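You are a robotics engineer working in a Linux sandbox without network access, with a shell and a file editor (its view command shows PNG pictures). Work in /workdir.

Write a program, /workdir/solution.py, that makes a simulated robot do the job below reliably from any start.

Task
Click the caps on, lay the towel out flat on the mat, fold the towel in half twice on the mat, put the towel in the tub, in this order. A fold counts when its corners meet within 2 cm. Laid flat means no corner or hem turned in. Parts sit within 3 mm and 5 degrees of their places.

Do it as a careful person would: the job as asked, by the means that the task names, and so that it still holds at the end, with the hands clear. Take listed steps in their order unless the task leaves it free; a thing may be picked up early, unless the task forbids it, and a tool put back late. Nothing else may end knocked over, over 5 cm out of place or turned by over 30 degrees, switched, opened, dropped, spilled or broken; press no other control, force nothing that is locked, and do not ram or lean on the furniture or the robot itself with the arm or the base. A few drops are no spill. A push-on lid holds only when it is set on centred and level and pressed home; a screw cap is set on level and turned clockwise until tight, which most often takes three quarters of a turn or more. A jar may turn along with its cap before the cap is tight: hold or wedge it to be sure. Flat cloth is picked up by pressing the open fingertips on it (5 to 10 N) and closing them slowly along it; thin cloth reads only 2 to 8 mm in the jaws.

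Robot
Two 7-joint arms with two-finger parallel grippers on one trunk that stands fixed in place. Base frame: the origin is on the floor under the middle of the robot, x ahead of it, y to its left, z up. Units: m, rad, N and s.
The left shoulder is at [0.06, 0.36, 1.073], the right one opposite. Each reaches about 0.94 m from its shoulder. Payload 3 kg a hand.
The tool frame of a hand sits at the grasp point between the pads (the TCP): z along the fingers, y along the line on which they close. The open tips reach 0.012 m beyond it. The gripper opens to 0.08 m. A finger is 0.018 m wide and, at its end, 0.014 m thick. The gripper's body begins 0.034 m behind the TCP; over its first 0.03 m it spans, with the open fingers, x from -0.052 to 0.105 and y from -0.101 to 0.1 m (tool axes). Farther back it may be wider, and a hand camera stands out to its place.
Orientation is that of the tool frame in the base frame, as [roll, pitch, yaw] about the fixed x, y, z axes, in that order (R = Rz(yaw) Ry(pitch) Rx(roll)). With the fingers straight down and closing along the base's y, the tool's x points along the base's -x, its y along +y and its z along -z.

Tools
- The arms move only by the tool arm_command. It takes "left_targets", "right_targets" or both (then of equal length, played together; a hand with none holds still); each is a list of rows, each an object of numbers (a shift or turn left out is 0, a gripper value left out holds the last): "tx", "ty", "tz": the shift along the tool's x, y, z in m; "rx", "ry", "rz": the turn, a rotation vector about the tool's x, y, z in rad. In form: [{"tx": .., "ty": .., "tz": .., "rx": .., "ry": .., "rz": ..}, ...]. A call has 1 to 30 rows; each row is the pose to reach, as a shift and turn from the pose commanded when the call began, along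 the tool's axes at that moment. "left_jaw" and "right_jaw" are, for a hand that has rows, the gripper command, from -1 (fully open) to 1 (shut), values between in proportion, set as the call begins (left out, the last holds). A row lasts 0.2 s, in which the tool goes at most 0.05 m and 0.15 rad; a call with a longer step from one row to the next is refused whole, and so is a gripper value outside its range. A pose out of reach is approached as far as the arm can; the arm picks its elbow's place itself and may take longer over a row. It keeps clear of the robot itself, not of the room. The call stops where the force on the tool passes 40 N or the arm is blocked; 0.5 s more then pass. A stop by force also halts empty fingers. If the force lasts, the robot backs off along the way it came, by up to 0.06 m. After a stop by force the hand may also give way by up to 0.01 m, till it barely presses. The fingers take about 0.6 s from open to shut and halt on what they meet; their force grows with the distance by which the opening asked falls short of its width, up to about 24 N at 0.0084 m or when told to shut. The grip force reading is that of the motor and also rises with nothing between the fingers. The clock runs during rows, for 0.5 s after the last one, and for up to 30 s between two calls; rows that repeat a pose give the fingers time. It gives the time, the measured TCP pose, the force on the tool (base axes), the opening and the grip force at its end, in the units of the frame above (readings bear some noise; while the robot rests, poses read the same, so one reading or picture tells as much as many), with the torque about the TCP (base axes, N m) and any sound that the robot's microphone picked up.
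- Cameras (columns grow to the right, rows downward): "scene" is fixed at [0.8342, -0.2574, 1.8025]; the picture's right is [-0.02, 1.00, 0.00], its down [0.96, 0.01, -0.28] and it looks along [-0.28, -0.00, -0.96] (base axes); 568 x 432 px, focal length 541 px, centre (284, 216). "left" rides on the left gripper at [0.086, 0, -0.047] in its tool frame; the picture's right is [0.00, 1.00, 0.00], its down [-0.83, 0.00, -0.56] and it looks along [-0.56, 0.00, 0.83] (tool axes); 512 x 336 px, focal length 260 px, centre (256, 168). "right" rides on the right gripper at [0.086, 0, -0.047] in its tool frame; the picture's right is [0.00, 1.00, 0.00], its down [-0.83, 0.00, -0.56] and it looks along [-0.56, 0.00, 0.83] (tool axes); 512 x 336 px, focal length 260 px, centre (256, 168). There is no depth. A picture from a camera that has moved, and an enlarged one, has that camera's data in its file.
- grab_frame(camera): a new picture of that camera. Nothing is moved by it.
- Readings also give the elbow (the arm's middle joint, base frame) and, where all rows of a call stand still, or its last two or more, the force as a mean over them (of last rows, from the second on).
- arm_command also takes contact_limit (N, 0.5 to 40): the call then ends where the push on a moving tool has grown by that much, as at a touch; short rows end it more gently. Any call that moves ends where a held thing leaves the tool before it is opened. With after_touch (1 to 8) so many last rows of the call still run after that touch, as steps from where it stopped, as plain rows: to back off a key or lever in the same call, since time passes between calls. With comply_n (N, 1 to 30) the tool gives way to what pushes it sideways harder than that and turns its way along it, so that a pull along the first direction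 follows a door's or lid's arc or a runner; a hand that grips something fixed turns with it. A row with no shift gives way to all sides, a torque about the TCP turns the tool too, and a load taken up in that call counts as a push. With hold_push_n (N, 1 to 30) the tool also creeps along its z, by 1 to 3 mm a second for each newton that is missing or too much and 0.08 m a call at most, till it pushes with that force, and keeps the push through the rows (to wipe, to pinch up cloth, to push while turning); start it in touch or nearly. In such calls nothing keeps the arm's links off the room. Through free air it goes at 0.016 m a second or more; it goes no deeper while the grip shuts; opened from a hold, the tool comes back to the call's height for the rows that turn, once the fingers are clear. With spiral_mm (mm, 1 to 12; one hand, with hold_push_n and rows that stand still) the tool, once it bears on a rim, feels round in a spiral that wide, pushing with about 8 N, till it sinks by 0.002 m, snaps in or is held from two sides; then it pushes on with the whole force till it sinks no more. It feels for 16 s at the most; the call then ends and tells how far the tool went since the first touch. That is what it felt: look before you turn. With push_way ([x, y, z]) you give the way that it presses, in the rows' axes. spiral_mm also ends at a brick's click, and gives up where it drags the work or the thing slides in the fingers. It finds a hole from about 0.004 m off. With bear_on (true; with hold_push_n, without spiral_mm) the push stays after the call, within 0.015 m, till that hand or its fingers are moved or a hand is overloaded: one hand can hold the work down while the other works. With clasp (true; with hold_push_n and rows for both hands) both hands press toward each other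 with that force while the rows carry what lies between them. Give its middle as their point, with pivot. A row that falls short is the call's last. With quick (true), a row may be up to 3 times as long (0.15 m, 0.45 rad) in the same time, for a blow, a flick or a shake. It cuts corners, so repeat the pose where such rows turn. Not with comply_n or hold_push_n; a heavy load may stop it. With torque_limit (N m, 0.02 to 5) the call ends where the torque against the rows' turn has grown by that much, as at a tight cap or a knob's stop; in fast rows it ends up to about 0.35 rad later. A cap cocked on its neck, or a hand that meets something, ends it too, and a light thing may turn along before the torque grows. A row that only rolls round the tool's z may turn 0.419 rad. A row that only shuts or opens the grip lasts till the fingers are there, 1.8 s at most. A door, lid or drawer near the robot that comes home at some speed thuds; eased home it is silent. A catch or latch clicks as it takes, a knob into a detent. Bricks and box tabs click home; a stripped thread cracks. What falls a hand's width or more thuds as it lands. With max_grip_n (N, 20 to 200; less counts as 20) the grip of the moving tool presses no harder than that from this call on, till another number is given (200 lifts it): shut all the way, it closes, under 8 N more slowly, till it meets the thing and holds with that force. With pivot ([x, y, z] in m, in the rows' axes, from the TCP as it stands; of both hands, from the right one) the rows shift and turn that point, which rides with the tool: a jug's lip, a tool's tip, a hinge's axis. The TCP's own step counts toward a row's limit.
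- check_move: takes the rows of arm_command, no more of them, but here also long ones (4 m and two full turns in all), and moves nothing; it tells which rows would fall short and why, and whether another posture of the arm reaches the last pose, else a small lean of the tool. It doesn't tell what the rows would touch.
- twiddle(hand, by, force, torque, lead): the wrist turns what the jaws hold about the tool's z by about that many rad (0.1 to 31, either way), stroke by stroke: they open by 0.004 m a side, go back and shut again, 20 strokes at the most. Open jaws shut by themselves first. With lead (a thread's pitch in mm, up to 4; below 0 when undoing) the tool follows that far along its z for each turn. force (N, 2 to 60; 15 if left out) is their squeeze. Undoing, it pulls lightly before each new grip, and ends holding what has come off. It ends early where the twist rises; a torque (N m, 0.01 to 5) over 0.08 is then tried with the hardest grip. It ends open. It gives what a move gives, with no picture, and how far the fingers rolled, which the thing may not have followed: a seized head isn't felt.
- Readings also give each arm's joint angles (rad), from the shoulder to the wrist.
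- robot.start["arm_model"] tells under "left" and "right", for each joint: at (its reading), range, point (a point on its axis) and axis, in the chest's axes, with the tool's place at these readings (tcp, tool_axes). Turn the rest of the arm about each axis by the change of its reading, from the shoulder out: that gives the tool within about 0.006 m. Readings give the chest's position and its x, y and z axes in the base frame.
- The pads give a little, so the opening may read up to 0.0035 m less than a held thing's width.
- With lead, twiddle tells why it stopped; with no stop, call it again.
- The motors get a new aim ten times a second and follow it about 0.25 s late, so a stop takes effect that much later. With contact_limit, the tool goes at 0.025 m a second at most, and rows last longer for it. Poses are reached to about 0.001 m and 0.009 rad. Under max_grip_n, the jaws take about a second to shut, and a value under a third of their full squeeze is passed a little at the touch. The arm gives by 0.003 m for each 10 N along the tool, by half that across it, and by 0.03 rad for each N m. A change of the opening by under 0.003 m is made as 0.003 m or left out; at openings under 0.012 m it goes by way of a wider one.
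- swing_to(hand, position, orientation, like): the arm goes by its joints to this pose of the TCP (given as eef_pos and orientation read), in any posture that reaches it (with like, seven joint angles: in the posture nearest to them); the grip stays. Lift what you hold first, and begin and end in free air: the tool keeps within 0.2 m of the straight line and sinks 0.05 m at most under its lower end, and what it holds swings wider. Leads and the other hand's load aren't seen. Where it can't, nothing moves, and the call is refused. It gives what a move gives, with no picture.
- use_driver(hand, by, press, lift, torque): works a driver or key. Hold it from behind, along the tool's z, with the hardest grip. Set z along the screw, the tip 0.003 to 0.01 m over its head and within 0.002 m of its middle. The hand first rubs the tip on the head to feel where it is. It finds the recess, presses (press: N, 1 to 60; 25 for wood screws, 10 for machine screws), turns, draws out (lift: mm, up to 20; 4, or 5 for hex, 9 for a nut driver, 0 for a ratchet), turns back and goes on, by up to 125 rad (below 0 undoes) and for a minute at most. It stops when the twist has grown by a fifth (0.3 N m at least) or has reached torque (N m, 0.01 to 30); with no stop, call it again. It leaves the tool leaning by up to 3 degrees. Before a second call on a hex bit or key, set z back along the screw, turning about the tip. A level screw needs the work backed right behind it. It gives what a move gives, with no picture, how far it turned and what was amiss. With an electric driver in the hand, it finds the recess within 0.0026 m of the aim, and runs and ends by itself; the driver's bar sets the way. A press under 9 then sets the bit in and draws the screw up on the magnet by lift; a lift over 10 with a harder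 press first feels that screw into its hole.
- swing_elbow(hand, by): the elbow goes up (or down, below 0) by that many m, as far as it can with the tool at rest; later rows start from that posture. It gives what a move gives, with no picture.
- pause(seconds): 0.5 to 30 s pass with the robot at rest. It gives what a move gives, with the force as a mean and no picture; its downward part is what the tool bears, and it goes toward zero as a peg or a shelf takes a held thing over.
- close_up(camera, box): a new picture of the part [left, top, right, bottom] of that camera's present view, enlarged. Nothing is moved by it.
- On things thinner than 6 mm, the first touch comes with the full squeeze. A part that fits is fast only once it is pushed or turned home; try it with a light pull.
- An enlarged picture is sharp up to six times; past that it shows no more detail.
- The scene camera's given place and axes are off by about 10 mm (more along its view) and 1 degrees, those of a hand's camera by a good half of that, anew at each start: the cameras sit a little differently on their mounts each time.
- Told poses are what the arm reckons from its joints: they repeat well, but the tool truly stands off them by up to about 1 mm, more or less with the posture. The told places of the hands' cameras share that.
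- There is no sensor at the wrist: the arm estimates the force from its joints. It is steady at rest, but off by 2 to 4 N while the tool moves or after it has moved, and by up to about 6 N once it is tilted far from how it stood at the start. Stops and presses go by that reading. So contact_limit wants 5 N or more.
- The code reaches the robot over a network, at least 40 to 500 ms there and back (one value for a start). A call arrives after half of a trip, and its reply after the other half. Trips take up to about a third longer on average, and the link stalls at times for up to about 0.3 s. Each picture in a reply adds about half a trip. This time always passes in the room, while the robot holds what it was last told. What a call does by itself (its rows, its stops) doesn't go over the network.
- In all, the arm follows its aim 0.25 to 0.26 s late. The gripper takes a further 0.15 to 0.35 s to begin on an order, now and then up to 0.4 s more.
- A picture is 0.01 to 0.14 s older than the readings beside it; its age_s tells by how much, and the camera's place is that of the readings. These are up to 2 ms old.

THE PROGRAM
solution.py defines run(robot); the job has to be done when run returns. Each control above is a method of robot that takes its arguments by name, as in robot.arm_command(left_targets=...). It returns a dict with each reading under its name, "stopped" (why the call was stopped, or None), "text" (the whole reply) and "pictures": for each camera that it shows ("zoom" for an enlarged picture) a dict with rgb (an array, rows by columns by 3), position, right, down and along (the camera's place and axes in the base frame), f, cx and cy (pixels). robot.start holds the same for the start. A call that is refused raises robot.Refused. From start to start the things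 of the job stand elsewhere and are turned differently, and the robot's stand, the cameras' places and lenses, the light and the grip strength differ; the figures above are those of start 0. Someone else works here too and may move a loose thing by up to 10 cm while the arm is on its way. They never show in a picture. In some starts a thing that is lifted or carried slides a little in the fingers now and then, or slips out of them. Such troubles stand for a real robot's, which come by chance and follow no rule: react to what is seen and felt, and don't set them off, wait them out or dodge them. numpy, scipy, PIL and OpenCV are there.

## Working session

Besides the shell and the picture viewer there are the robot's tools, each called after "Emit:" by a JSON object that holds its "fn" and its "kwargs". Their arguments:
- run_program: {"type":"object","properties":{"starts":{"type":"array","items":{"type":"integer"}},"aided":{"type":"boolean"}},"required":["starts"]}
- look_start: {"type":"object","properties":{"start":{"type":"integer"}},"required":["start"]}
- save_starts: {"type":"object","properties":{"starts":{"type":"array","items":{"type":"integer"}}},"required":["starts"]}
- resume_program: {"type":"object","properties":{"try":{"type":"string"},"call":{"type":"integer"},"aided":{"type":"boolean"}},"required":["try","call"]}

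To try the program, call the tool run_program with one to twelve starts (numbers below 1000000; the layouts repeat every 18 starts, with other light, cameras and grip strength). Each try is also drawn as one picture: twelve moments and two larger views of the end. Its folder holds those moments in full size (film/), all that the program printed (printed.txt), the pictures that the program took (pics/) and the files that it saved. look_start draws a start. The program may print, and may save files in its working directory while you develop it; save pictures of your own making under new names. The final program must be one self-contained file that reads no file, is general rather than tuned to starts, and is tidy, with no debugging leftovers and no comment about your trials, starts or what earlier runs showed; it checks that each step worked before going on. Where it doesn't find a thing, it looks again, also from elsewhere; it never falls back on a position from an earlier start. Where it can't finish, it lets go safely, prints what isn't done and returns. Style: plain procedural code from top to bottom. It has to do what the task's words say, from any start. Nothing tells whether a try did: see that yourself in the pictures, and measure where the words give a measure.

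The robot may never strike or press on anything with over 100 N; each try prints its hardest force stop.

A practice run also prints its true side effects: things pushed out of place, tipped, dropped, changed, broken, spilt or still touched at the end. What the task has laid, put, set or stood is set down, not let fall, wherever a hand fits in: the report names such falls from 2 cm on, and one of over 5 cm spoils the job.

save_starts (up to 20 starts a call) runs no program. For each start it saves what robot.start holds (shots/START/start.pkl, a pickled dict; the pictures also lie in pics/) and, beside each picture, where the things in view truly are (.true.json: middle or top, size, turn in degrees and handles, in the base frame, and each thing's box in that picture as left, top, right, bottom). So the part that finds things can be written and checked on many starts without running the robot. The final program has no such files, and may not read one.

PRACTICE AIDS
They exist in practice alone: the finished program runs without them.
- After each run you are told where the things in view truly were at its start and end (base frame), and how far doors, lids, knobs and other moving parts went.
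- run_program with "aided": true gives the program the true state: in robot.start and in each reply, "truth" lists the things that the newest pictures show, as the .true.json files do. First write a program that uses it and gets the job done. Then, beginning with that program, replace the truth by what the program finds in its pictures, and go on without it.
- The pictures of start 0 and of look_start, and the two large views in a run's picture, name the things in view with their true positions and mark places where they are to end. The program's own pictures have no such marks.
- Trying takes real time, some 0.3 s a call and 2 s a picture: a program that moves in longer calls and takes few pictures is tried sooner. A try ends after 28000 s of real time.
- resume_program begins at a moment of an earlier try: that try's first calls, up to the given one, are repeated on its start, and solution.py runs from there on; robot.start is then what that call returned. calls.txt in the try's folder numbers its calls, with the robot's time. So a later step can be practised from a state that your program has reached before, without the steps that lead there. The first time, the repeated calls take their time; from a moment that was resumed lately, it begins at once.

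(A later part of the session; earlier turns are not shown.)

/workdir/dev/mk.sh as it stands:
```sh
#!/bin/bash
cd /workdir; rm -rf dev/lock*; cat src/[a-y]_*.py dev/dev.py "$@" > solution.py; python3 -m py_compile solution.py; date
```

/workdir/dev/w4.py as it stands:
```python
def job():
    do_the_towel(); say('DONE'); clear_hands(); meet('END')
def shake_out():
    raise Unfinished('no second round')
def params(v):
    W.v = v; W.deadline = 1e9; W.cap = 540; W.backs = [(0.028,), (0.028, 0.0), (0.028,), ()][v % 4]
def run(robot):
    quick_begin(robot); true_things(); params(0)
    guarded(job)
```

Emit:
{"fn": "run_program", "kwargs": {"starts": [3,7,9,15,21,25,27,33,39,43,45,51], "aided": true}}

```text
start 3: the program crashed; ended at 0 s after 0 calls; force stops 0; side effects: none; picture: runs/087_start3/film.png
truly, at the start (base frame, m): glue manifold middle [0.585, -0.419, 0.763], turned -89.0 degrees; yellow port cap middle [0.634, -0.374, 0.749], turned -160.0 degrees; yellow port cap middle [0.489, -0.379, 0.749], turned -36.0 degrees; yellow port cap middle [0.386, -0.386, 0.749], turned 22.0 degrees; yellow port cap middle [0.47, -0.432, 0.749], turned -61.0 degrees; towel middle [0.68, 0.172, 0.756], its own corners [[0.658, 0.177, 0.741], [0.61, 0.128, 0.755], [0.646, 0.152, 0.773], [0.749, 0.232, 0.741]], 28% lying open; mat top [0.54, -0.155, 0.741], turned -90.0 degrees; tub top [0.44, 0.17, 0.744], turned -90.0 degrees; tub middle [0.44, 0.17, 0.765], turned -90.0 degrees
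truly, at the end (base frame, m): glue manifold middle [0.585, -0.419, 0.763], turned -89.0 degrees; yellow port cap middle [0.634, -0.374, 0.749], turned -160.0 degrees; yellow port cap middle [0.489, -0.379, 0.749], turned -36.0 degrees; yellow port cap middle [0.386, -0.386, 0.749], turned 22.0 degrees; yellow port cap middle [0.47, -0.432, 0.749], turned -61.0 degrees; towel middle [0.68, 0.172, 0.756], its own corners [[0.658, 0.177, 0.741], [0.61, 0.128, 0.755], [0.646, 0.152, 0.773], [0.749, 0.232, 0.741]], 28% lying open; mat top [0.54, -0.155, 0.741], turned -90.0 degrees; tub top [0.44, 0.17, 0.744], turned -90.0 degrees; tub middle [0.44, 0.17, 0.765], turned -90.0 degrees
Traceback (most recent call last):
  File "solution.py", line 2039, in run
    guarded(job)
            ^^^
NameError: name 'job' is not defined

start 7: the program crashed; ended at 0 s after 0 calls; force stops 0; side effects: none; picture: runs/087_start7/film.png
truly, at the start (base frame, m): glue manifold middle [0.682, -0.487, 0.763], turned -94.0 degrees; yellow port cap middle [0.472, -0.45, 0.749], turned -31.0 degrees; yellow port cap middle [0.55, -0.441, 0.749], turned -150.0 degrees; yellow port cap middle [0.617, -0.435, 0.749], turned -75.0 degrees; yellow port cap middle [0.523, -0.486, 0.749], turned 136.0 degrees; towel middle [0.793, 0.158, 0.756], its own corners [[0.77, 0.152, 0.741], [0.761, 0.08, 0.744], [0.744, 0.13, 0.766], [0.835, 0.248, 0.741]], 26% lying open; mat top [0.64, -0.205, 0.741], turned -90.0 degrees; tub top [0.54, 0.12, 0.744], turned -90.0 degrees; tub middle [0.54, 0.12, 0.765], turned -90.0 degrees; scrap tray middle [0.82, -0.475, 0.755], turned -90.0 degrees; test record slip middle [0.475, 0.39, 0.881], its own corners [[0.425, 0.424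, 0.88], [0.425, 0.356, 0.881], [0.525, 0.356, 0.88], [0.525, 0.424, 0.88]], 100% lying open
truly, at the end (base frame, m): glue manifold middle [0.682, -0.487, 0.763], turned -94.0 degrees; yellow port cap middle [0.472, -0.45, 0.749], turned -31.0 degrees; yellow port cap middle [0.55, -0.441, 0.749], turned -150.0 degrees; yellow port cap middle [0.617, -0.435, 0.749], turned -75.0 degrees; yellow port cap middle [0.523, -0.486, 0.749], turned 136.0 degrees; towel middle [0.793, 0.158, 0.756], its own corners [[0.77, 0.152, 0.741], [0.761, 0.08, 0.744], [0.744, 0.13, 0.766], [0.835, 0.248, 0.741]], 26% lying open; mat top [0.64, -0.205, 0.741], turned -90.0 degrees; tub top [0.54, 0.12, 0.744], turned -90.0 degrees; tub middle [0.54, 0.12, 0.765], turned -90.0 degrees; scrap tray middle [0.82, -0.475, 0.755], turned -90.0 degrees; test record slip middle [0.475, 0.39, 0.881], its own corners [[0.425, 0.424, 0.88], [0.425, 0.356, 0.881], [0.525, 0.356, 0.88], [0.525, 0.424, 0.88]], 100% lying open
Traceback (most recent call last):
  File "solution.py", line 2039, in run
    guarded(job)
            ^^^
NameError: name 'job' is not defined

start 9: the program crashed; ended at 0 s after 0 calls; force stops 0; side effects: none; picture: runs/087_start9/film.png
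truly, at the start (base frame, m): glue manifold middle [0.58, -0.519, 0.763], turned -151.0 degrees; yellow port cap middle [0.47, -0.557, 0.749], turned -110.0 degrees; yellow port cap middle [0.372, -0.393, 0.749], turned 66.0 degrees; yellow port cap middle [0.572, -0.432, 0.749], turned -64.0 degrees; yellow port cap middle [0.418, -0.428, 0.749], turned 24.0 degrees; towel middle [0.69, 0.085, 0.755], its own corners [[0.668, 0.085, 0.741], [0.657, 0.012, 0.749], [0.654, 0.031, 0.752], [0.738, 0.179, 0.741]], 27% lying open; mat top [0.59, -0.205, 0.741], turned -90.0 degrees; tub top [0.49, 0.12, 0.744], turned -90.0 degrees; tub middle [0.49, 0.12, 0.765], turned -90.0 degrees; test record slip middle [0.425, 0.39, 0.881], its own corners [[0.375, 0.424, 0.88], [0.375, 0.356, 0.881], [0.475, 0.356, 0.88], [0.475, 0.424, 0.88]], 100% lying open; rubber stamp middle [0.54, 0.405, 0.918], turned -90.0 degrees; test record slip middle [0.429, 0.462, 0.881], its own corners [[0.379, 0.496, 0.88], [0.379, 0.428, 0.88], [0.479, 0.428, 0.88], [0.479, 0.496, 0.88]], 100% lying open
truly, at the end (base frame, m): glue manifold middle [0.58, -0.519, 0.763], turned -151.0 degrees; yellow port cap middle [0.47, -0.557, 0.749], turned -110.0 degrees; yellow port cap middle [0.372, -0.393, 0.749], turned 66.0 degrees; yellow port cap middle [0.572, -0.432, 0.749], turned -64.0 degrees; yellow port cap middle [0.418, -0.428, 0.749], turned 24.0 degrees; towel middle [0.69, 0.085, 0.755], its own corners [[0.668, 0.085, 0.741], [0.657, 0.012, 0.749], [0.654, 0.031, 0.752], [0.738, 0.179, 0.741]], 27% lying open; mat top [0.59, -0.205, 0.741], turned -90.0 degrees; tub top [0.49, 0.12, 0.744], turned -90.0 degrees; tub middle [0.49, 0.12, 0.765], turned -90.0 degrees; test record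 slip middle [0.425, 0.39, 0.881], its own corners [[0.375, 0.424, 0.88], [0.375, 0.356, 0.881], [0.475, 0.356, 0.88], [0.475, 0.424, 0.88]], 100% lying open; rubber stamp middle [0.54, 0.405, 0.918], turned -90.0 degrees; test record slip middle [0.429, 0.462, 0.881], its own corners [[0.379, 0.496, 0.88], [0.379, 0.428, 0.88], [0.479, 0.428, 0.88], [0.479, 0.496, 0.88]], 100% lying open
Traceback (most recent call last):
  File "solution.py", line 2039, in run
    guarded(job)
            ^^^
NameError: name 'job' is not defined

start 15: the program crashed; ended at 0 s after 0 calls; force stops 0; side effects: none; picture: runs/087_start15/film.png
truly, at the start (base frame, m): glue manifold middle [0.549, -0.657, 0.763], turned 98.0 degrees; yellow port cap middle [0.64, -0.639, 0.749], turned -30.0 degrees; yellow port cap middle [0.411, -0.626, 0.749], turned -138.0 degrees; yellow port cap middle [0.359, -0.708, 0.749], turned -63.0 degrees; yellow port cap middle [0.471, -0.627, 0.749], turned 5.0 degrees; towel middle [0.711, -0.031, 0.755], its own corners [[0.69, -0.037, 0.741], [0.692, -0.111, 0.743], [0.672, -0.082, 0.761], [0.751, 0.063, 0.741]], 28% lying open; mat top [0.54, -0.355, 0.741], turned -90.0 degrees; tub top [0.44, -0.03, 0.744], turned -90.0 degrees; rubber stamp middle [0.49, 0.255, 0.918], turned -90.0 degrees; tub middle [0.44, -0.03, 0.765], turned -90.0 degrees; test record slip middle [0.375, 0.24, 0.881], its own corners [[0.325, 0.274, 0.88], [0.325, 0.206, 0.881], [0.425, 0.206, 0.88], [0.425, 0.274, 0.88]], 100% lying open; stem guide block middle [0.59, 0.335, 0.895], turned -96.0 degrees; scrap tray middle [0.72, -0.625, 0.755], turned -90.0 degrees; filter bell middle [0.785, -0.495, 0.777], turned -90.0 degrees; burnt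 screen middle [0.79, -0.195, 0.765], turned -90.0 degrees; screen retainer middle [0.82, -0.135, 0.745], turned -90.0 degrees
truly, at the end (base frame, m): glue manifold middle [0.549, -0.657, 0.763], turned 98.0 degrees; yellow port cap middle [0.64, -0.639, 0.749], turned -30.0 degrees; yellow port cap middle [0.411, -0.626, 0.749], turned -138.0 degrees; yellow port cap middle [0.359, -0.708, 0.749], turned -63.0 degrees; yellow port cap middle [0.471, -0.627, 0.749], turned 5.0 degrees; towel middle [0.711, -0.031, 0.755], its own corners [[0.69, -0.037, 0.741], [0.692, -0.111, 0.743], [0.672, -0.082, 0.761], [0.751, 0.063, 0.741]], 28% lying open; mat top [0.54, -0.355, 0.741], turned -90.0 degrees; tub top [0.44, -0.03, 0.744], turned -90.0 degrees; rubber stamp middle [0.49, 0.255, 0.918], turned -90.0 degrees; tub middle [0.44, -0.03, 0.765], turned -90.0 degrees; test record slip middle [0.375, 0.24, 0.881], its own corners [[0.325, 0.274, 0.88], [0.325, 0.206, 0.881], [0.425, 0.206, 0.88], [0.425, 0.274, 0.88]], 100% lying open; stem guide block middle [0.59, 0.335, 0.895], turned -96.0 degrees; scrap tray middle [0.72, -0.625, 0.755], turned -90.0 degrees; filter bell middle [0.785, -0.495, 0.777], turned -90.0 degrees; burnt screen middle [0.79, -0.195, 0.765], turned -90.0 degrees; screen retainer middle [0.82, -0.135, 0.745], turned -90.0 degrees
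Traceback (most recent call last):
  File "solution.py", line 2039, in run
    guarded(job)
            ^^^
NameError: name 'job' is not defined

start 21: the program crashed; ended at 0 s after 0 calls; force stops 0; side effects: none; picture: runs/087_start21/film.png
truly, at the start (base frame, m): glue manifold middle [0.585, -0.419, 0.763], turned -89.0 degrees; yellow port cap middle [0.634, -0.374, 0.749], turned -160.0 degrees; yellow port cap middle [0.488, -0.379, 0.749], turned -36.0 degrees; yellow port cap middle [0.386, -0.386, 0.749], turned 22.0 degrees; yellow port cap middle [0.47, -0.433, 0.749], turned -61.0 degrees; towel middle [0.68, 0.172, 0.756], its own corners [[0.658, 0.177, 0.741], [0.61, 0.127, 0.755], [0.646, 0.152, 0.773], [0.749, 0.232, 0.741]], 28% lying open; mat top [0.54, -0.155, 0.741], turned -90.0 degrees; tub top [0.44, 0.17, 0.744], turned -90.0 degrees; tub middle [0.44, 0.17, 0.765], turned -90.0 degrees; scrap tray middle [0.72, -0.425, 0.755], turned -90.0 degrees; filter bell middle [0.785, -0.295, 0.777], turned -90.0 degrees; black thumb nut middle [0.815, -0.36, 0.749], turned -90.0 degrees; burnt screen middle [0.79, 0.005, 0.765], turned -90.0 degrees; new screen middle [0.775, -0.055, 0.765], turned -90.0 degrees; screen retainer middle [0.82, 0.065, 0.745], turned -90.0 degrees; glue filter base middle [0.795, -0.17, 0.803], turned -90.0 degrees
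truly, at the end (base frame, m): glue manifold middle [0.585, -0.419, 0.763], turned -89.0 degrees; yellow port cap middle [0.634, -0.374, 0.749], turned -160.0 degrees; yellow port cap middle [0.488, -0.379, 0.749], turned -36.0 degrees; yellow port cap middle [0.386, -0.386, 0.749], turned 22.0 degrees; yellow port cap middle [0.47, -0.433, 0.749], turned -61.0 degrees; towel middle [0.68, 0.172, 0.756], its own corners [[0.658, 0.177, 0.741], [0.61, 0.127, 0.755], [0.646, 0.152, 0.773], [0.749, 0.232, 0.741]], 28% lying open; mat top [0.54, -0.155, 0.741], turned -90.0 degrees; tub top [0.44, 0.17, 0.744], turned -90.0 degrees; tub middle [0.44, 0.17, 0.765], turned -90.0 degrees; scrap tray middle [0.72, -0.425, 0.755], turned -90.0 degrees; filter bell middle [0.785, -0.295, 0.777], turned -90.0 degrees; black thumb nut middle [0.815, -0.36, 0.749], turned -90.0 degrees; burnt screen middle [0.79, 0.005, 0.765], turned -90.0 degrees; new screen middle [0.775, -0.055, 0.765], turned -90.0 degrees; screen retainer middle [0.82, 0.065, 0.745], turned -90.0 degrees; glue filter base middle [0.795, -0.17, 0.803], turned -90.0 degrees
Traceback (most recent call last):
  File "solution.py", line 2039, in run
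    guarded(job)
            ^^^
NameError: name 'job' is not defined

start 25: the program crashed; ended at 23 s after 17 calls; force stops 0; side effects: none; picture: runs/087_start25/film.png
truly, at the start (base frame, m): glue manifold middle [0.682, -0.487, 0.763], turned -94.0 degrees; yellow port cap middle [0.472, -0.45, 0.749], turned -31.0 degrees; yellow port cap middle [0.55, -0.441, 0.749], turned -150.0 degrees; yellow port cap middle [0.617, -0.435, 0.749], turned -75.0 degrees; yellow port cap middle [0.523, -0.486, 0.749], turned 136.0 degrees; towel middle [0.793, 0.158, 0.756], its own corners [[0.77, 0.153, 0.741], [0.761, 0.08, 0.744], [0.744, 0.13, 0.766], [0.835, 0.248, 0.741]], 26% lying open; mat top [0.64, -0.205, 0.741], turned -90.0 degrees; tub top [0.54, 0.12, 0.744], turned -90.0 degrees; tub middle [0.54, 0.12, 0.765], turned -90.0 degrees; new screen middle [0.875, -0.105, 0.765], turned -90.0 degrees; burnt screen middle [0.89, -0.045, 0.765], turned -90.0 degrees; screen retainer middle [0.92, 0.015, 0.745], turned -90.0 degrees; glue filter base middle [0.895, -0.22, 0.803], turned -90.0 degrees
truly, at the end (base frame, m): glue manifold middle [0.682, -0.487, 0.763], turned -94.0 degrees; yellow port cap middle [0.472, -0.45, 0.749], turned -31.0 degrees; yellow port cap middle [0.55, -0.441, 0.749], turned -150.0 degrees; yellow port cap middle [0.617, -0.435, 0.749], turned -75.0 degrees; yellow port cap middle [0.523, -0.486, 0.749], turned 136.0 degrees; towel middle [0.793, 0.158, 0.756], its own corners [[0.77, 0.153, 0.741], [0.761, 0.08, 0.744], [0.744, 0.13, 0.766], [0.835, 0.248, 0.741]], 26% lying open; mat top [0.64, -0.205, 0.741], turned -90.0 degrees; tub top [0.54, 0.12, 0.744], turned -90.0 degrees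; scrap tray middle [0.82, -0.475, 0.755], turned -90.0 degrees; filter bell middle [0.885, -0.345, 0.777], turned -90.0 degrees; glue filter base middle [0.895, -0.22, 0.803], turned -90.0 degrees; black thumb nut middle [0.915, -0.41, 0.749], turned -90.0 degrees; new screen middle [0.875, -0.105, 0.765], turned -90.0 degrees; tub middle [0.54, 0.12, 0.765], turned -90.0 degrees
Traceback (most recent call last):
  File "solution.py", line 2039, in run
    guarded(job)
            ^^^
NameError: name 'job' is not defined

start 27: the program crashed; ended at 0 s after 0 calls; force stops 0; side effects: none; picture: runs/087_start27/film.png
truly, at the start (base frame, m): glue manifold middle [0.58, -0.519, 0.763], turned -151.0 degrees; yellow port cap middle [0.47, -0.557, 0.749], turned -110.0 degrees; yellow port cap middle [0.372, -0.393, 0.749], turned 66.0 degrees; yellow port cap middle [0.572, -0.432, 0.749], turned -64.0 degrees; yellow port cap middle [0.418, -0.428, 0.749], turned 24.0 degrees; towel middle [0.69, 0.085, 0.755], its own corners [[0.668, 0.085, 0.741], [0.657, 0.012, 0.749], [0.654, 0.031, 0.752], [0.738, 0.179, 0.741]], 27% lying open; mat top [0.59, -0.205, 0.741], turned -90.0 degrees; tub top [0.49, 0.12, 0.744], turned -90.0 degrees; tub middle [0.49, 0.12, 0.765], turned -90.0 degrees; test record slip middle [0.425, 0.39, 0.881], its own corners [[0.375, 0.424, 0.88], [0.375, 0.356, 0.881], [0.475, 0.356, 0.88], [0.475, 0.424, 0.88]], 100% lying open; new screen middle [0.825, -0.105, 0.765], turned -90.0 degrees; burnt screen middle [0.84, -0.045, 0.765], turned -90.0 degrees
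truly, at the end (base frame, m): glue manifold middle [0.58, -0.519, 0.763], turned -151.0 degrees; yellow port cap middle [0.47, -0.557, 0.749], turned -110.0 degrees; yellow port cap middle [0.372, -0.393, 0.749], turned 66.0 degrees; yellow port cap middle [0.572, -0.432, 0.749], turned -64.0 degrees; yellow port cap middle [0.418, -0.428, 0.749], turned 24.0 degrees; towel middle [0.69, 0.085, 0.755], its own corners [[0.668, 0.085, 0.741], [0.657, 0.012, 0.749], [0.654, 0.031, 0.752], [0.738, 0.179, 0.741]], 27% lying open; mat top [0.59, -0.205, 0.741], turned -90.0 degrees; tub top [0.49, 0.12, 0.744], turned -90.0 degrees; tub middle [0.49, 0.12, 0.765], turned -90.0 degrees; test record slip middle [0.425, 0.39, 0.881], its own corners [[0.375, 0.424, 0.88], [0.375, 0.356, 0.881], [0.475, 0.356, 0.88], [0.475, 0.424, 0.88]], 100% lying open; new screen middle [0.825, -0.105, 0.765], turned -90.0 degrees; burnt screen middle [0.84, -0.045, 0.765], turned -90.0 degrees
Traceback (most recent call last):
  File "solution.py", line 2039, in run
    guarded(job)
            ^^^
NameError: name 'job' is not defined

start 33: the program crashed; ended at 0 s after 0 calls; force stops 0; side effects: none; picture: runs/087_start33/film.png
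truly, at the start (base frame, m): glue manifold middle [0.549, -0.657, 0.763], turned 98.0 degrees; yellow port cap middle [0.64, -0.639, 0.749], turned -30.0 degrees; yellow port cap middle [0.411, -0.626, 0.749], turned -138.0 degrees; yellow port cap middle [0.359, -0.708, 0.749], turned -63.0 degrees; yellow port cap middle [0.471, -0.627, 0.749], turned 5.0 degrees; towel middle [0.711, -0.031, 0.755], its own corners [[0.69, -0.037, 0.741], [0.692, -0.111, 0.743], [0.672, -0.082, 0.761], [0.751, 0.063, 0.741]], 28% lying open; mat top [0.54, -0.355, 0.741], turned -90.0 degrees; tub top [0.44, -0.03, 0.744], turned -90.0 degrees; rubber stamp middle [0.49, 0.255, 0.918], turned -90.0 degrees; tub middle [0.44, -0.03, 0.765], turned -90.0 degrees
truly, at the end (base frame, m): glue manifold middle [0.549, -0.657, 0.763], turned 98.0 degrees; yellow port cap middle [0.64, -0.639, 0.749], turned -30.0 degrees; yellow port cap middle [0.411, -0.626, 0.749], turned -138.0 degrees; yellow port cap middle [0.359, -0.708, 0.749], turned -63.0 degrees; yellow port cap middle [0.471, -0.627, 0.749], turned 5.0 degrees; towel middle [0.711, -0.031, 0.755], its own corners [[0.69, -0.037, 0.741], [0.692, -0.111, 0.743], [0.672, -0.082, 0.761], [0.751, 0.063, 0.741]], 28% lying open; mat top [0.54, -0.355, 0.741], turned -90.0 degrees; tub top [0.44, -0.03, 0.744], turned -90.0 degrees; rubber stamp middle [0.49, 0.255, 0.918], turned -90.0 degrees; tub middle [0.44, -0.03, 0.765], turned -90.0 degrees
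Traceback (most recent call last):
  File "solution.py", line 2039, in run
    guarded(job)
            ^^^
NameError: name 'job' is not defined

start 39: the program crashed; ended at 0 s after 0 calls; force stops 0; side effects: none; picture: runs/087_start39/film.png
truly, at the start (base frame, m): glue manifold middle [0.585, -0.419, 0.763], turned -89.0 degrees; yellow port cap middle [0.634, -0.374, 0.749], turned -160.0 degrees; yellow port cap middle [0.488, -0.379, 0.749], turned -36.0 degrees; yellow port cap middle [0.386, -0.386, 0.749], turned 22.0 degrees; yellow port cap middle [0.47, -0.433, 0.749], turned -61.0 degrees; towel middle [0.68, 0.172, 0.756], its own corners [[0.658, 0.177, 0.741], [0.61, 0.127, 0.755], [0.646, 0.152, 0.773], [0.749, 0.232, 0.741]], 28% lying open; mat top [0.54, -0.155, 0.741], turned -90.0 degrees; tub top [0.44, 0.17, 0.744], turned -90.0 degrees; scrap tray middle [0.72, -0.425, 0.755], turned -90.0 degrees; tub middle [0.44, 0.17, 0.765], turned -90.0 degrees; filter bell middle [0.785, -0.295, 0.777], turned -90.0 degrees; black thumb nut middle [0.815, -0.36, 0.749], turned -90.0 degrees; glue filter base middle [0.795, -0.17, 0.803], turned -90.0 degrees; test record slip middle [0.375, 0.44, 0.881], its own corners [[0.325, 0.474, 0.88], [0.325, 0.406, 0.881], [0.425, 0.406, 0.88], [0.425, 0.474, 0.88]], 100% lying open; rubber stamp middle [0.49, 0.455, 0.918], turned -90.0 degrees
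truly, at the end (base frame, m): glue manifold middle [0.585, -0.419, 0.763], turned -89.0 degrees; yellow port cap middle [0.634, -0.374, 0.749], turned -160.0 degrees; yellow port cap middle [0.488, -0.379, 0.749], turned -36.0 degrees; yellow port cap middle [0.386, -0.386, 0.749], turned 22.0 degrees; yellow port cap middle [0.47, -0.433, 0.749], turned -61.0 degrees; towel middle [0.68, 0.172, 0.756], its own corners [[0.658, 0.177, 0.741], [0.61, 0.127, 0.755], [0.646, 0.152, 0.773], [0.749, 0.232, 0.741]], 28% lying open; mat top [0.54, -0.155, 0.741], turned -90.0 degrees; tub top [0.44, 0.17, 0.744], turned -90.0 degrees; scrap tray middle [0.72, -0.425, 0.755], turned -90.0 degrees; tub middle [0.44, 0.17, 0.765], turned -90.0 degrees; filter bell middle [0.785, -0.295, 0.777], turned -90.0 degrees; black thumb nut middle [0.815, -0.36, 0.749], turned -90.0 degrees; glue filter base middle [0.795, -0.17, 0.803], turned -90.0 degrees; test record slip middle [0.375, 0.44, 0.881], its own corners [[0.325, 0.474, 0.88], [0.325, 0.406, 0.881], [0.425, 0.406, 0.88], [0.425, 0.474, 0.88]], 100% lying open; rubber stamp middle [0.49, 0.455, 0.918], turned -90.0 degrees
Traceback (most recent call last):
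  File "solution.py", line 2039, in run
    guarded(job)
            ^^^
NameError: name 'job' is not defined

start 43: the program crashed; ended at 0 s after 0 calls; force stops 0; side effects: none; picture: runs/087_start43/film.png
truly, at the start (base frame, m): glue manifold middle [0.682, -0.487, 0.763], turned -94.0 degrees; yellow port cap middle [0.472, -0.45, 0.749], turned -31.0 degrees; yellow port cap middle [0.55, -0.441, 0.749], turned -150.0 degrees; yellow port cap middle [0.617, -0.435, 0.749], turned -75.0 degrees; yellow port cap middle [0.523, -0.486, 0.749], turned 136.0 degrees; towel middle [0.793, 0.158, 0.756], its own corners [[0.77, 0.153, 0.741], [0.761, 0.08, 0.744], [0.744, 0.13, 0.766], [0.835, 0.248, 0.741]], 26% lying open; mat top [0.64, -0.205, 0.741], turned -90.0 degrees; tub top [0.54, 0.12, 0.744], turned -90.0 degrees; tub middle [0.54, 0.12, 0.765], turned -90.0 degrees; burnt screen middle [0.89, -0.045, 0.765], turned -90.0 degrees; new screen middle [0.875, -0.105, 0.765], turned -90.0 degrees; rubber stamp middle [0.59, 0.405, 0.918], turned -90.0 degrees; screen retainer middle [0.92, 0.015, 0.745], turned -90.0 degrees; glue filter base middle [0.895, -0.22, 0.803], turned -90.0 degrees
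truly, at the end (base frame, m): glue manifold middle [0.682, -0.487, 0.763], turned -94.0 degrees; yellow port cap middle [0.472, -0.45, 0.749], turned -31.0 degrees; yellow port cap middle [0.55, -0.441, 0.749], turned -150.0 degrees; yellow port cap middle [0.617, -0.435, 0.749], turned -75.0 degrees; yellow port cap middle [0.523, -0.486, 0.749], turned 136.0 degrees; towel middle [0.793, 0.158, 0.756], its own corners [[0.77, 0.153, 0.741], [0.761, 0.08, 0.744], [0.744, 0.13, 0.766], [0.835, 0.248, 0.741]], 26% lying open; mat top [0.64, -0.205, 0.741], turned -90.0 degrees; tub top [0.54, 0.12, 0.744], turned -90.0 degrees; tub middle [0.54, 0.12, 0.765], turned -90.0 degrees; burnt screen middle [0.89, -0.045, 0.765], turned -90.0 degrees; new screen middle [0.875, -0.105, 0.765], turned -90.0 degrees; rubber stamp middle [0.59, 0.405, 0.918], turned -90.0 degrees; screen retainer middle [0.92, 0.015, 0.745], turned -90.0 degrees; glue filter base middle [0.895, -0.22, 0.803], turned -90.0 degrees
Traceback (most recent call last):
  File "solution.py", line 2039, in run
    guarded(job)
            ^^^
NameError: name 'job' is not defined

start 45: the program crashed; ended at 0 s after 0 calls; force stops 0; side effects: none; picture: runs/087_start45/film.png
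truly, at the start (base frame, m): glue manifold middle [0.58, -0.519, 0.763], turned -151.0 degrees; yellow port cap middle [0.47, -0.557, 0.749], turned -110.0 degrees; yellow port cap middle [0.372, -0.393, 0.749], turned 66.0 degrees; yellow port cap middle [0.572, -0.432, 0.749], turned -64.0 degrees; yellow port cap middle [0.418, -0.428, 0.749], turned 24.0 degrees; towel middle [0.69, 0.085, 0.755], its own corners [[0.668, 0.085, 0.741], [0.657, 0.012, 0.749], [0.654, 0.031, 0.752], [0.738, 0.179, 0.741]], 27% lying open; mat top [0.59, -0.205, 0.741], turned -90.0 degrees; tub top [0.49, 0.12, 0.744], turned -90.0 degrees; tub middle [0.49, 0.12, 0.765], turned -90.0 degrees; scrap tray middle [0.77, -0.475, 0.755], turned -90.0 degrees; rubber stamp middle [0.54, 0.405, 0.918], turned -90.0 degrees; test record slip middle [0.425, 0.39, 0.881], its own corners [[0.375, 0.424, 0.88], [0.375, 0.356, 0.881], [0.475, 0.356, 0.88], [0.475, 0.424, 0.88]], 100% lying open; burnt screen middle [0.84, -0.045, 0.765], turned -90.0 degrees; new screen middle [0.825, -0.105, 0.765], turned -90.0 degrees; filter bell middle [0.835, -0.345, 0.777], turned -90.0 degrees; screen retainer middle [0.87, 0.015, 0.745], turned -90.0 degrees
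truly, at the end (base frame, m): glue manifold middle [0.58, -0.519, 0.763], turned -151.0 degrees; yellow port cap middle [0.47, -0.557, 0.749], turned -110.0 degrees; yellow port cap middle [0.372, -0.393, 0.749], turned 66.0 degrees; yellow port cap middle [0.572, -0.432, 0.749], turned -64.0 degrees; yellow port cap middle [0.418, -0.428, 0.749], turned 24.0 degrees; towel middle [0.69, 0.085, 0.755], its own corners [[0.668, 0.085, 0.741], [0.657, 0.012, 0.749], [0.654, 0.031, 0.752], [0.738, 0.179, 0.741]], 27% lying open; mat top [0.59, -0.205, 0.741], turned -90.0 degrees; tub top [0.49, 0.12, 0.744], turned -90.0 degrees; tub middle [0.49, 0.12, 0.765], turned -90.0 degrees; scrap tray middle [0.77, -0.475, 0.755], turned -90.0 degrees; rubber stamp middle [0.54, 0.405, 0.918], turned -90.0 degrees; test record slip middle [0.425, 0.39, 0.881], its own corners [[0.375, 0.424, 0.88], [0.375, 0.356, 0.881], [0.475, 0.356, 0.88], [0.475, 0.424, 0.88]], 100% lying open; burnt screen middle [0.84, -0.045, 0.765], turned -90.0 degrees; new screen middle [0.825, -0.105, 0.765], turned -90.0 degrees; filter bell middle [0.835, -0.345, 0.777], turned -90.0 degrees; screen retainer middle [0.87, 0.015, 0.745], turned -90.0 degrees
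Traceback (most recent call last):
  File "solution.py", line 2039, in run
    guarded(job)
            ^^^
NameError: name 'job' is not defined

start 51: the program crashed; ended at 26 s after 17 calls; force stops 0; side effects: none; picture: runs/087_start51/film.png
truly, at the start (base frame, m): glue manifold middle [0.549, -0.657, 0.763], turned 98.0 degrees; yellow port cap middle [0.64, -0.639, 0.749], turned -30.0 degrees; yellow port cap middle [0.411, -0.626, 0.749], turned -138.0 degrees; yellow port cap middle [0.359, -0.708, 0.749], turned -63.0 degrees; yellow port cap middle [0.471, -0.627, 0.749], turned 5.0 degrees; towel middle [0.711, -0.031, 0.755], its own corners [[0.69, -0.037, 0.741], [0.692, -0.111, 0.743], [0.672, -0.082, 0.761], [0.751, 0.063, 0.741]], 28% lying open; mat top [0.54, -0.355, 0.741], turned -90.0 degrees; tub top [0.44, -0.03, 0.744], turned -90.0 degrees; tub middle [0.44, -0.03, 0.765], turned -90.0 degrees; rubber stamp middle [0.49, 0.255, 0.918], turned -90.0 degrees; burnt screen middle [0.79, -0.195, 0.765], turned -90.0 degrees; screen retainer middle [0.82, -0.135, 0.745], turned -90.0 degrees; new screen middle [0.775, -0.255, 0.765], turned -90.0 degrees; test record slip middle [0.375, 0.24, 0.881], its own corners [[0.325, 0.274, 0.88], [0.325, 0.206, 0.881], [0.425, 0.206, 0.88], [0.425, 0.274, 0.88]], 100% lying open
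truly, at the end (base frame, m): glue manifold middle [0.549, -0.657, 0.763], turned 98.0 degrees; yellow port cap middle [0.64, -0.639, 0.749], turned -30.0 degrees; yellow port cap middle [0.411, -0.626, 0.749], turned -138.0 degrees; yellow port cap middle [0.359, -0.708, 0.749], turned -63.0 degrees; yellow port cap middle [0.471, -0.627, 0.749], turned 5.0 degrees; towel middle [0.711, -0.031, 0.755], its own corners [[0.69, -0.037, 0.741], [0.692, -0.111, 0.743], [0.672, -0.082, 0.761], [0.751, 0.063, 0.741]], 28% lying open; mat top [0.54, -0.355, 0.741], turned -90.0 degrees; tub top [0.44, -0.03, 0.744], turned -90.0 degrees; test record slip middle [0.375, 0.24, 0.881], its own corners [[0.325, 0.274, 0.88], [0.325, 0.206, 0.881], [0.425, 0.206, 0.88], [0.425, 0.274, 0.88]], 100% lying open; rubber stamp middle [0.49, 0.255, 0.918], turned -90.0 degrees; test record slip middle [0.379, 0.312, 0.881], its own corners [[0.329, 0.346, 0.88], [0.329, 0.278, 0.88], [0.429, 0.278, 0.88], [0.429, 0.346, 0.88]], 100% lying open; ink pad middle [0.485, 0.355, 0.886], turned -88.0 degrees; scrap tray middle [0.72, -0.625, 0.755], turned -90.0 degrees; filter bell middle [0.785, -0.495, 0.777], turned -90.0 degrees; glue filter base middle [0.795, -0.37, 0.803], turned -90.0 degrees; tub middle [0.44, -0.03, 0.765], turned -90.0 degrees
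Traceback (most recent call last):
  File "solution.py", line 2039, in run
    guarded(job)
            ^^^
NameError: name 'job' is not defined
```

```bash
cd /workdir && cat > dev/names.py <<'E'
import ast, builtins, sys
t = ast.parse(open(sys.argv[1]).read())
known = set(dir(builtins))
for n in ast.walk(t):
    if isinstance(n, (ast.FunctionDef, ast.ClassDef)): known.add(n.name)
    elif isinstance(n, ast.Name) and isinstance(n.ctx, ast.Store): known.add(n.id)
    elif isinstance(n, ast.arg): known.add(n.arg)
    elif isinstance(n, ast.alias): known.add((n.asname or n.name).split('.')[0])
    elif isinstance(n, ast.ExceptHandler) and n.name: known.add(n.name)
print('undefined:', {n.id for n in ast.walk(t) if isinstance(n, ast.Name) and n.id not in known})
E
echo 'python3 dev/names.py solution.py' >> dev/mk.sh; bash dev/mk.sh dev/zm.py dev/w4.py dev/x15.py
```

```text
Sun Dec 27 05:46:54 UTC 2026
undefined: set()
```

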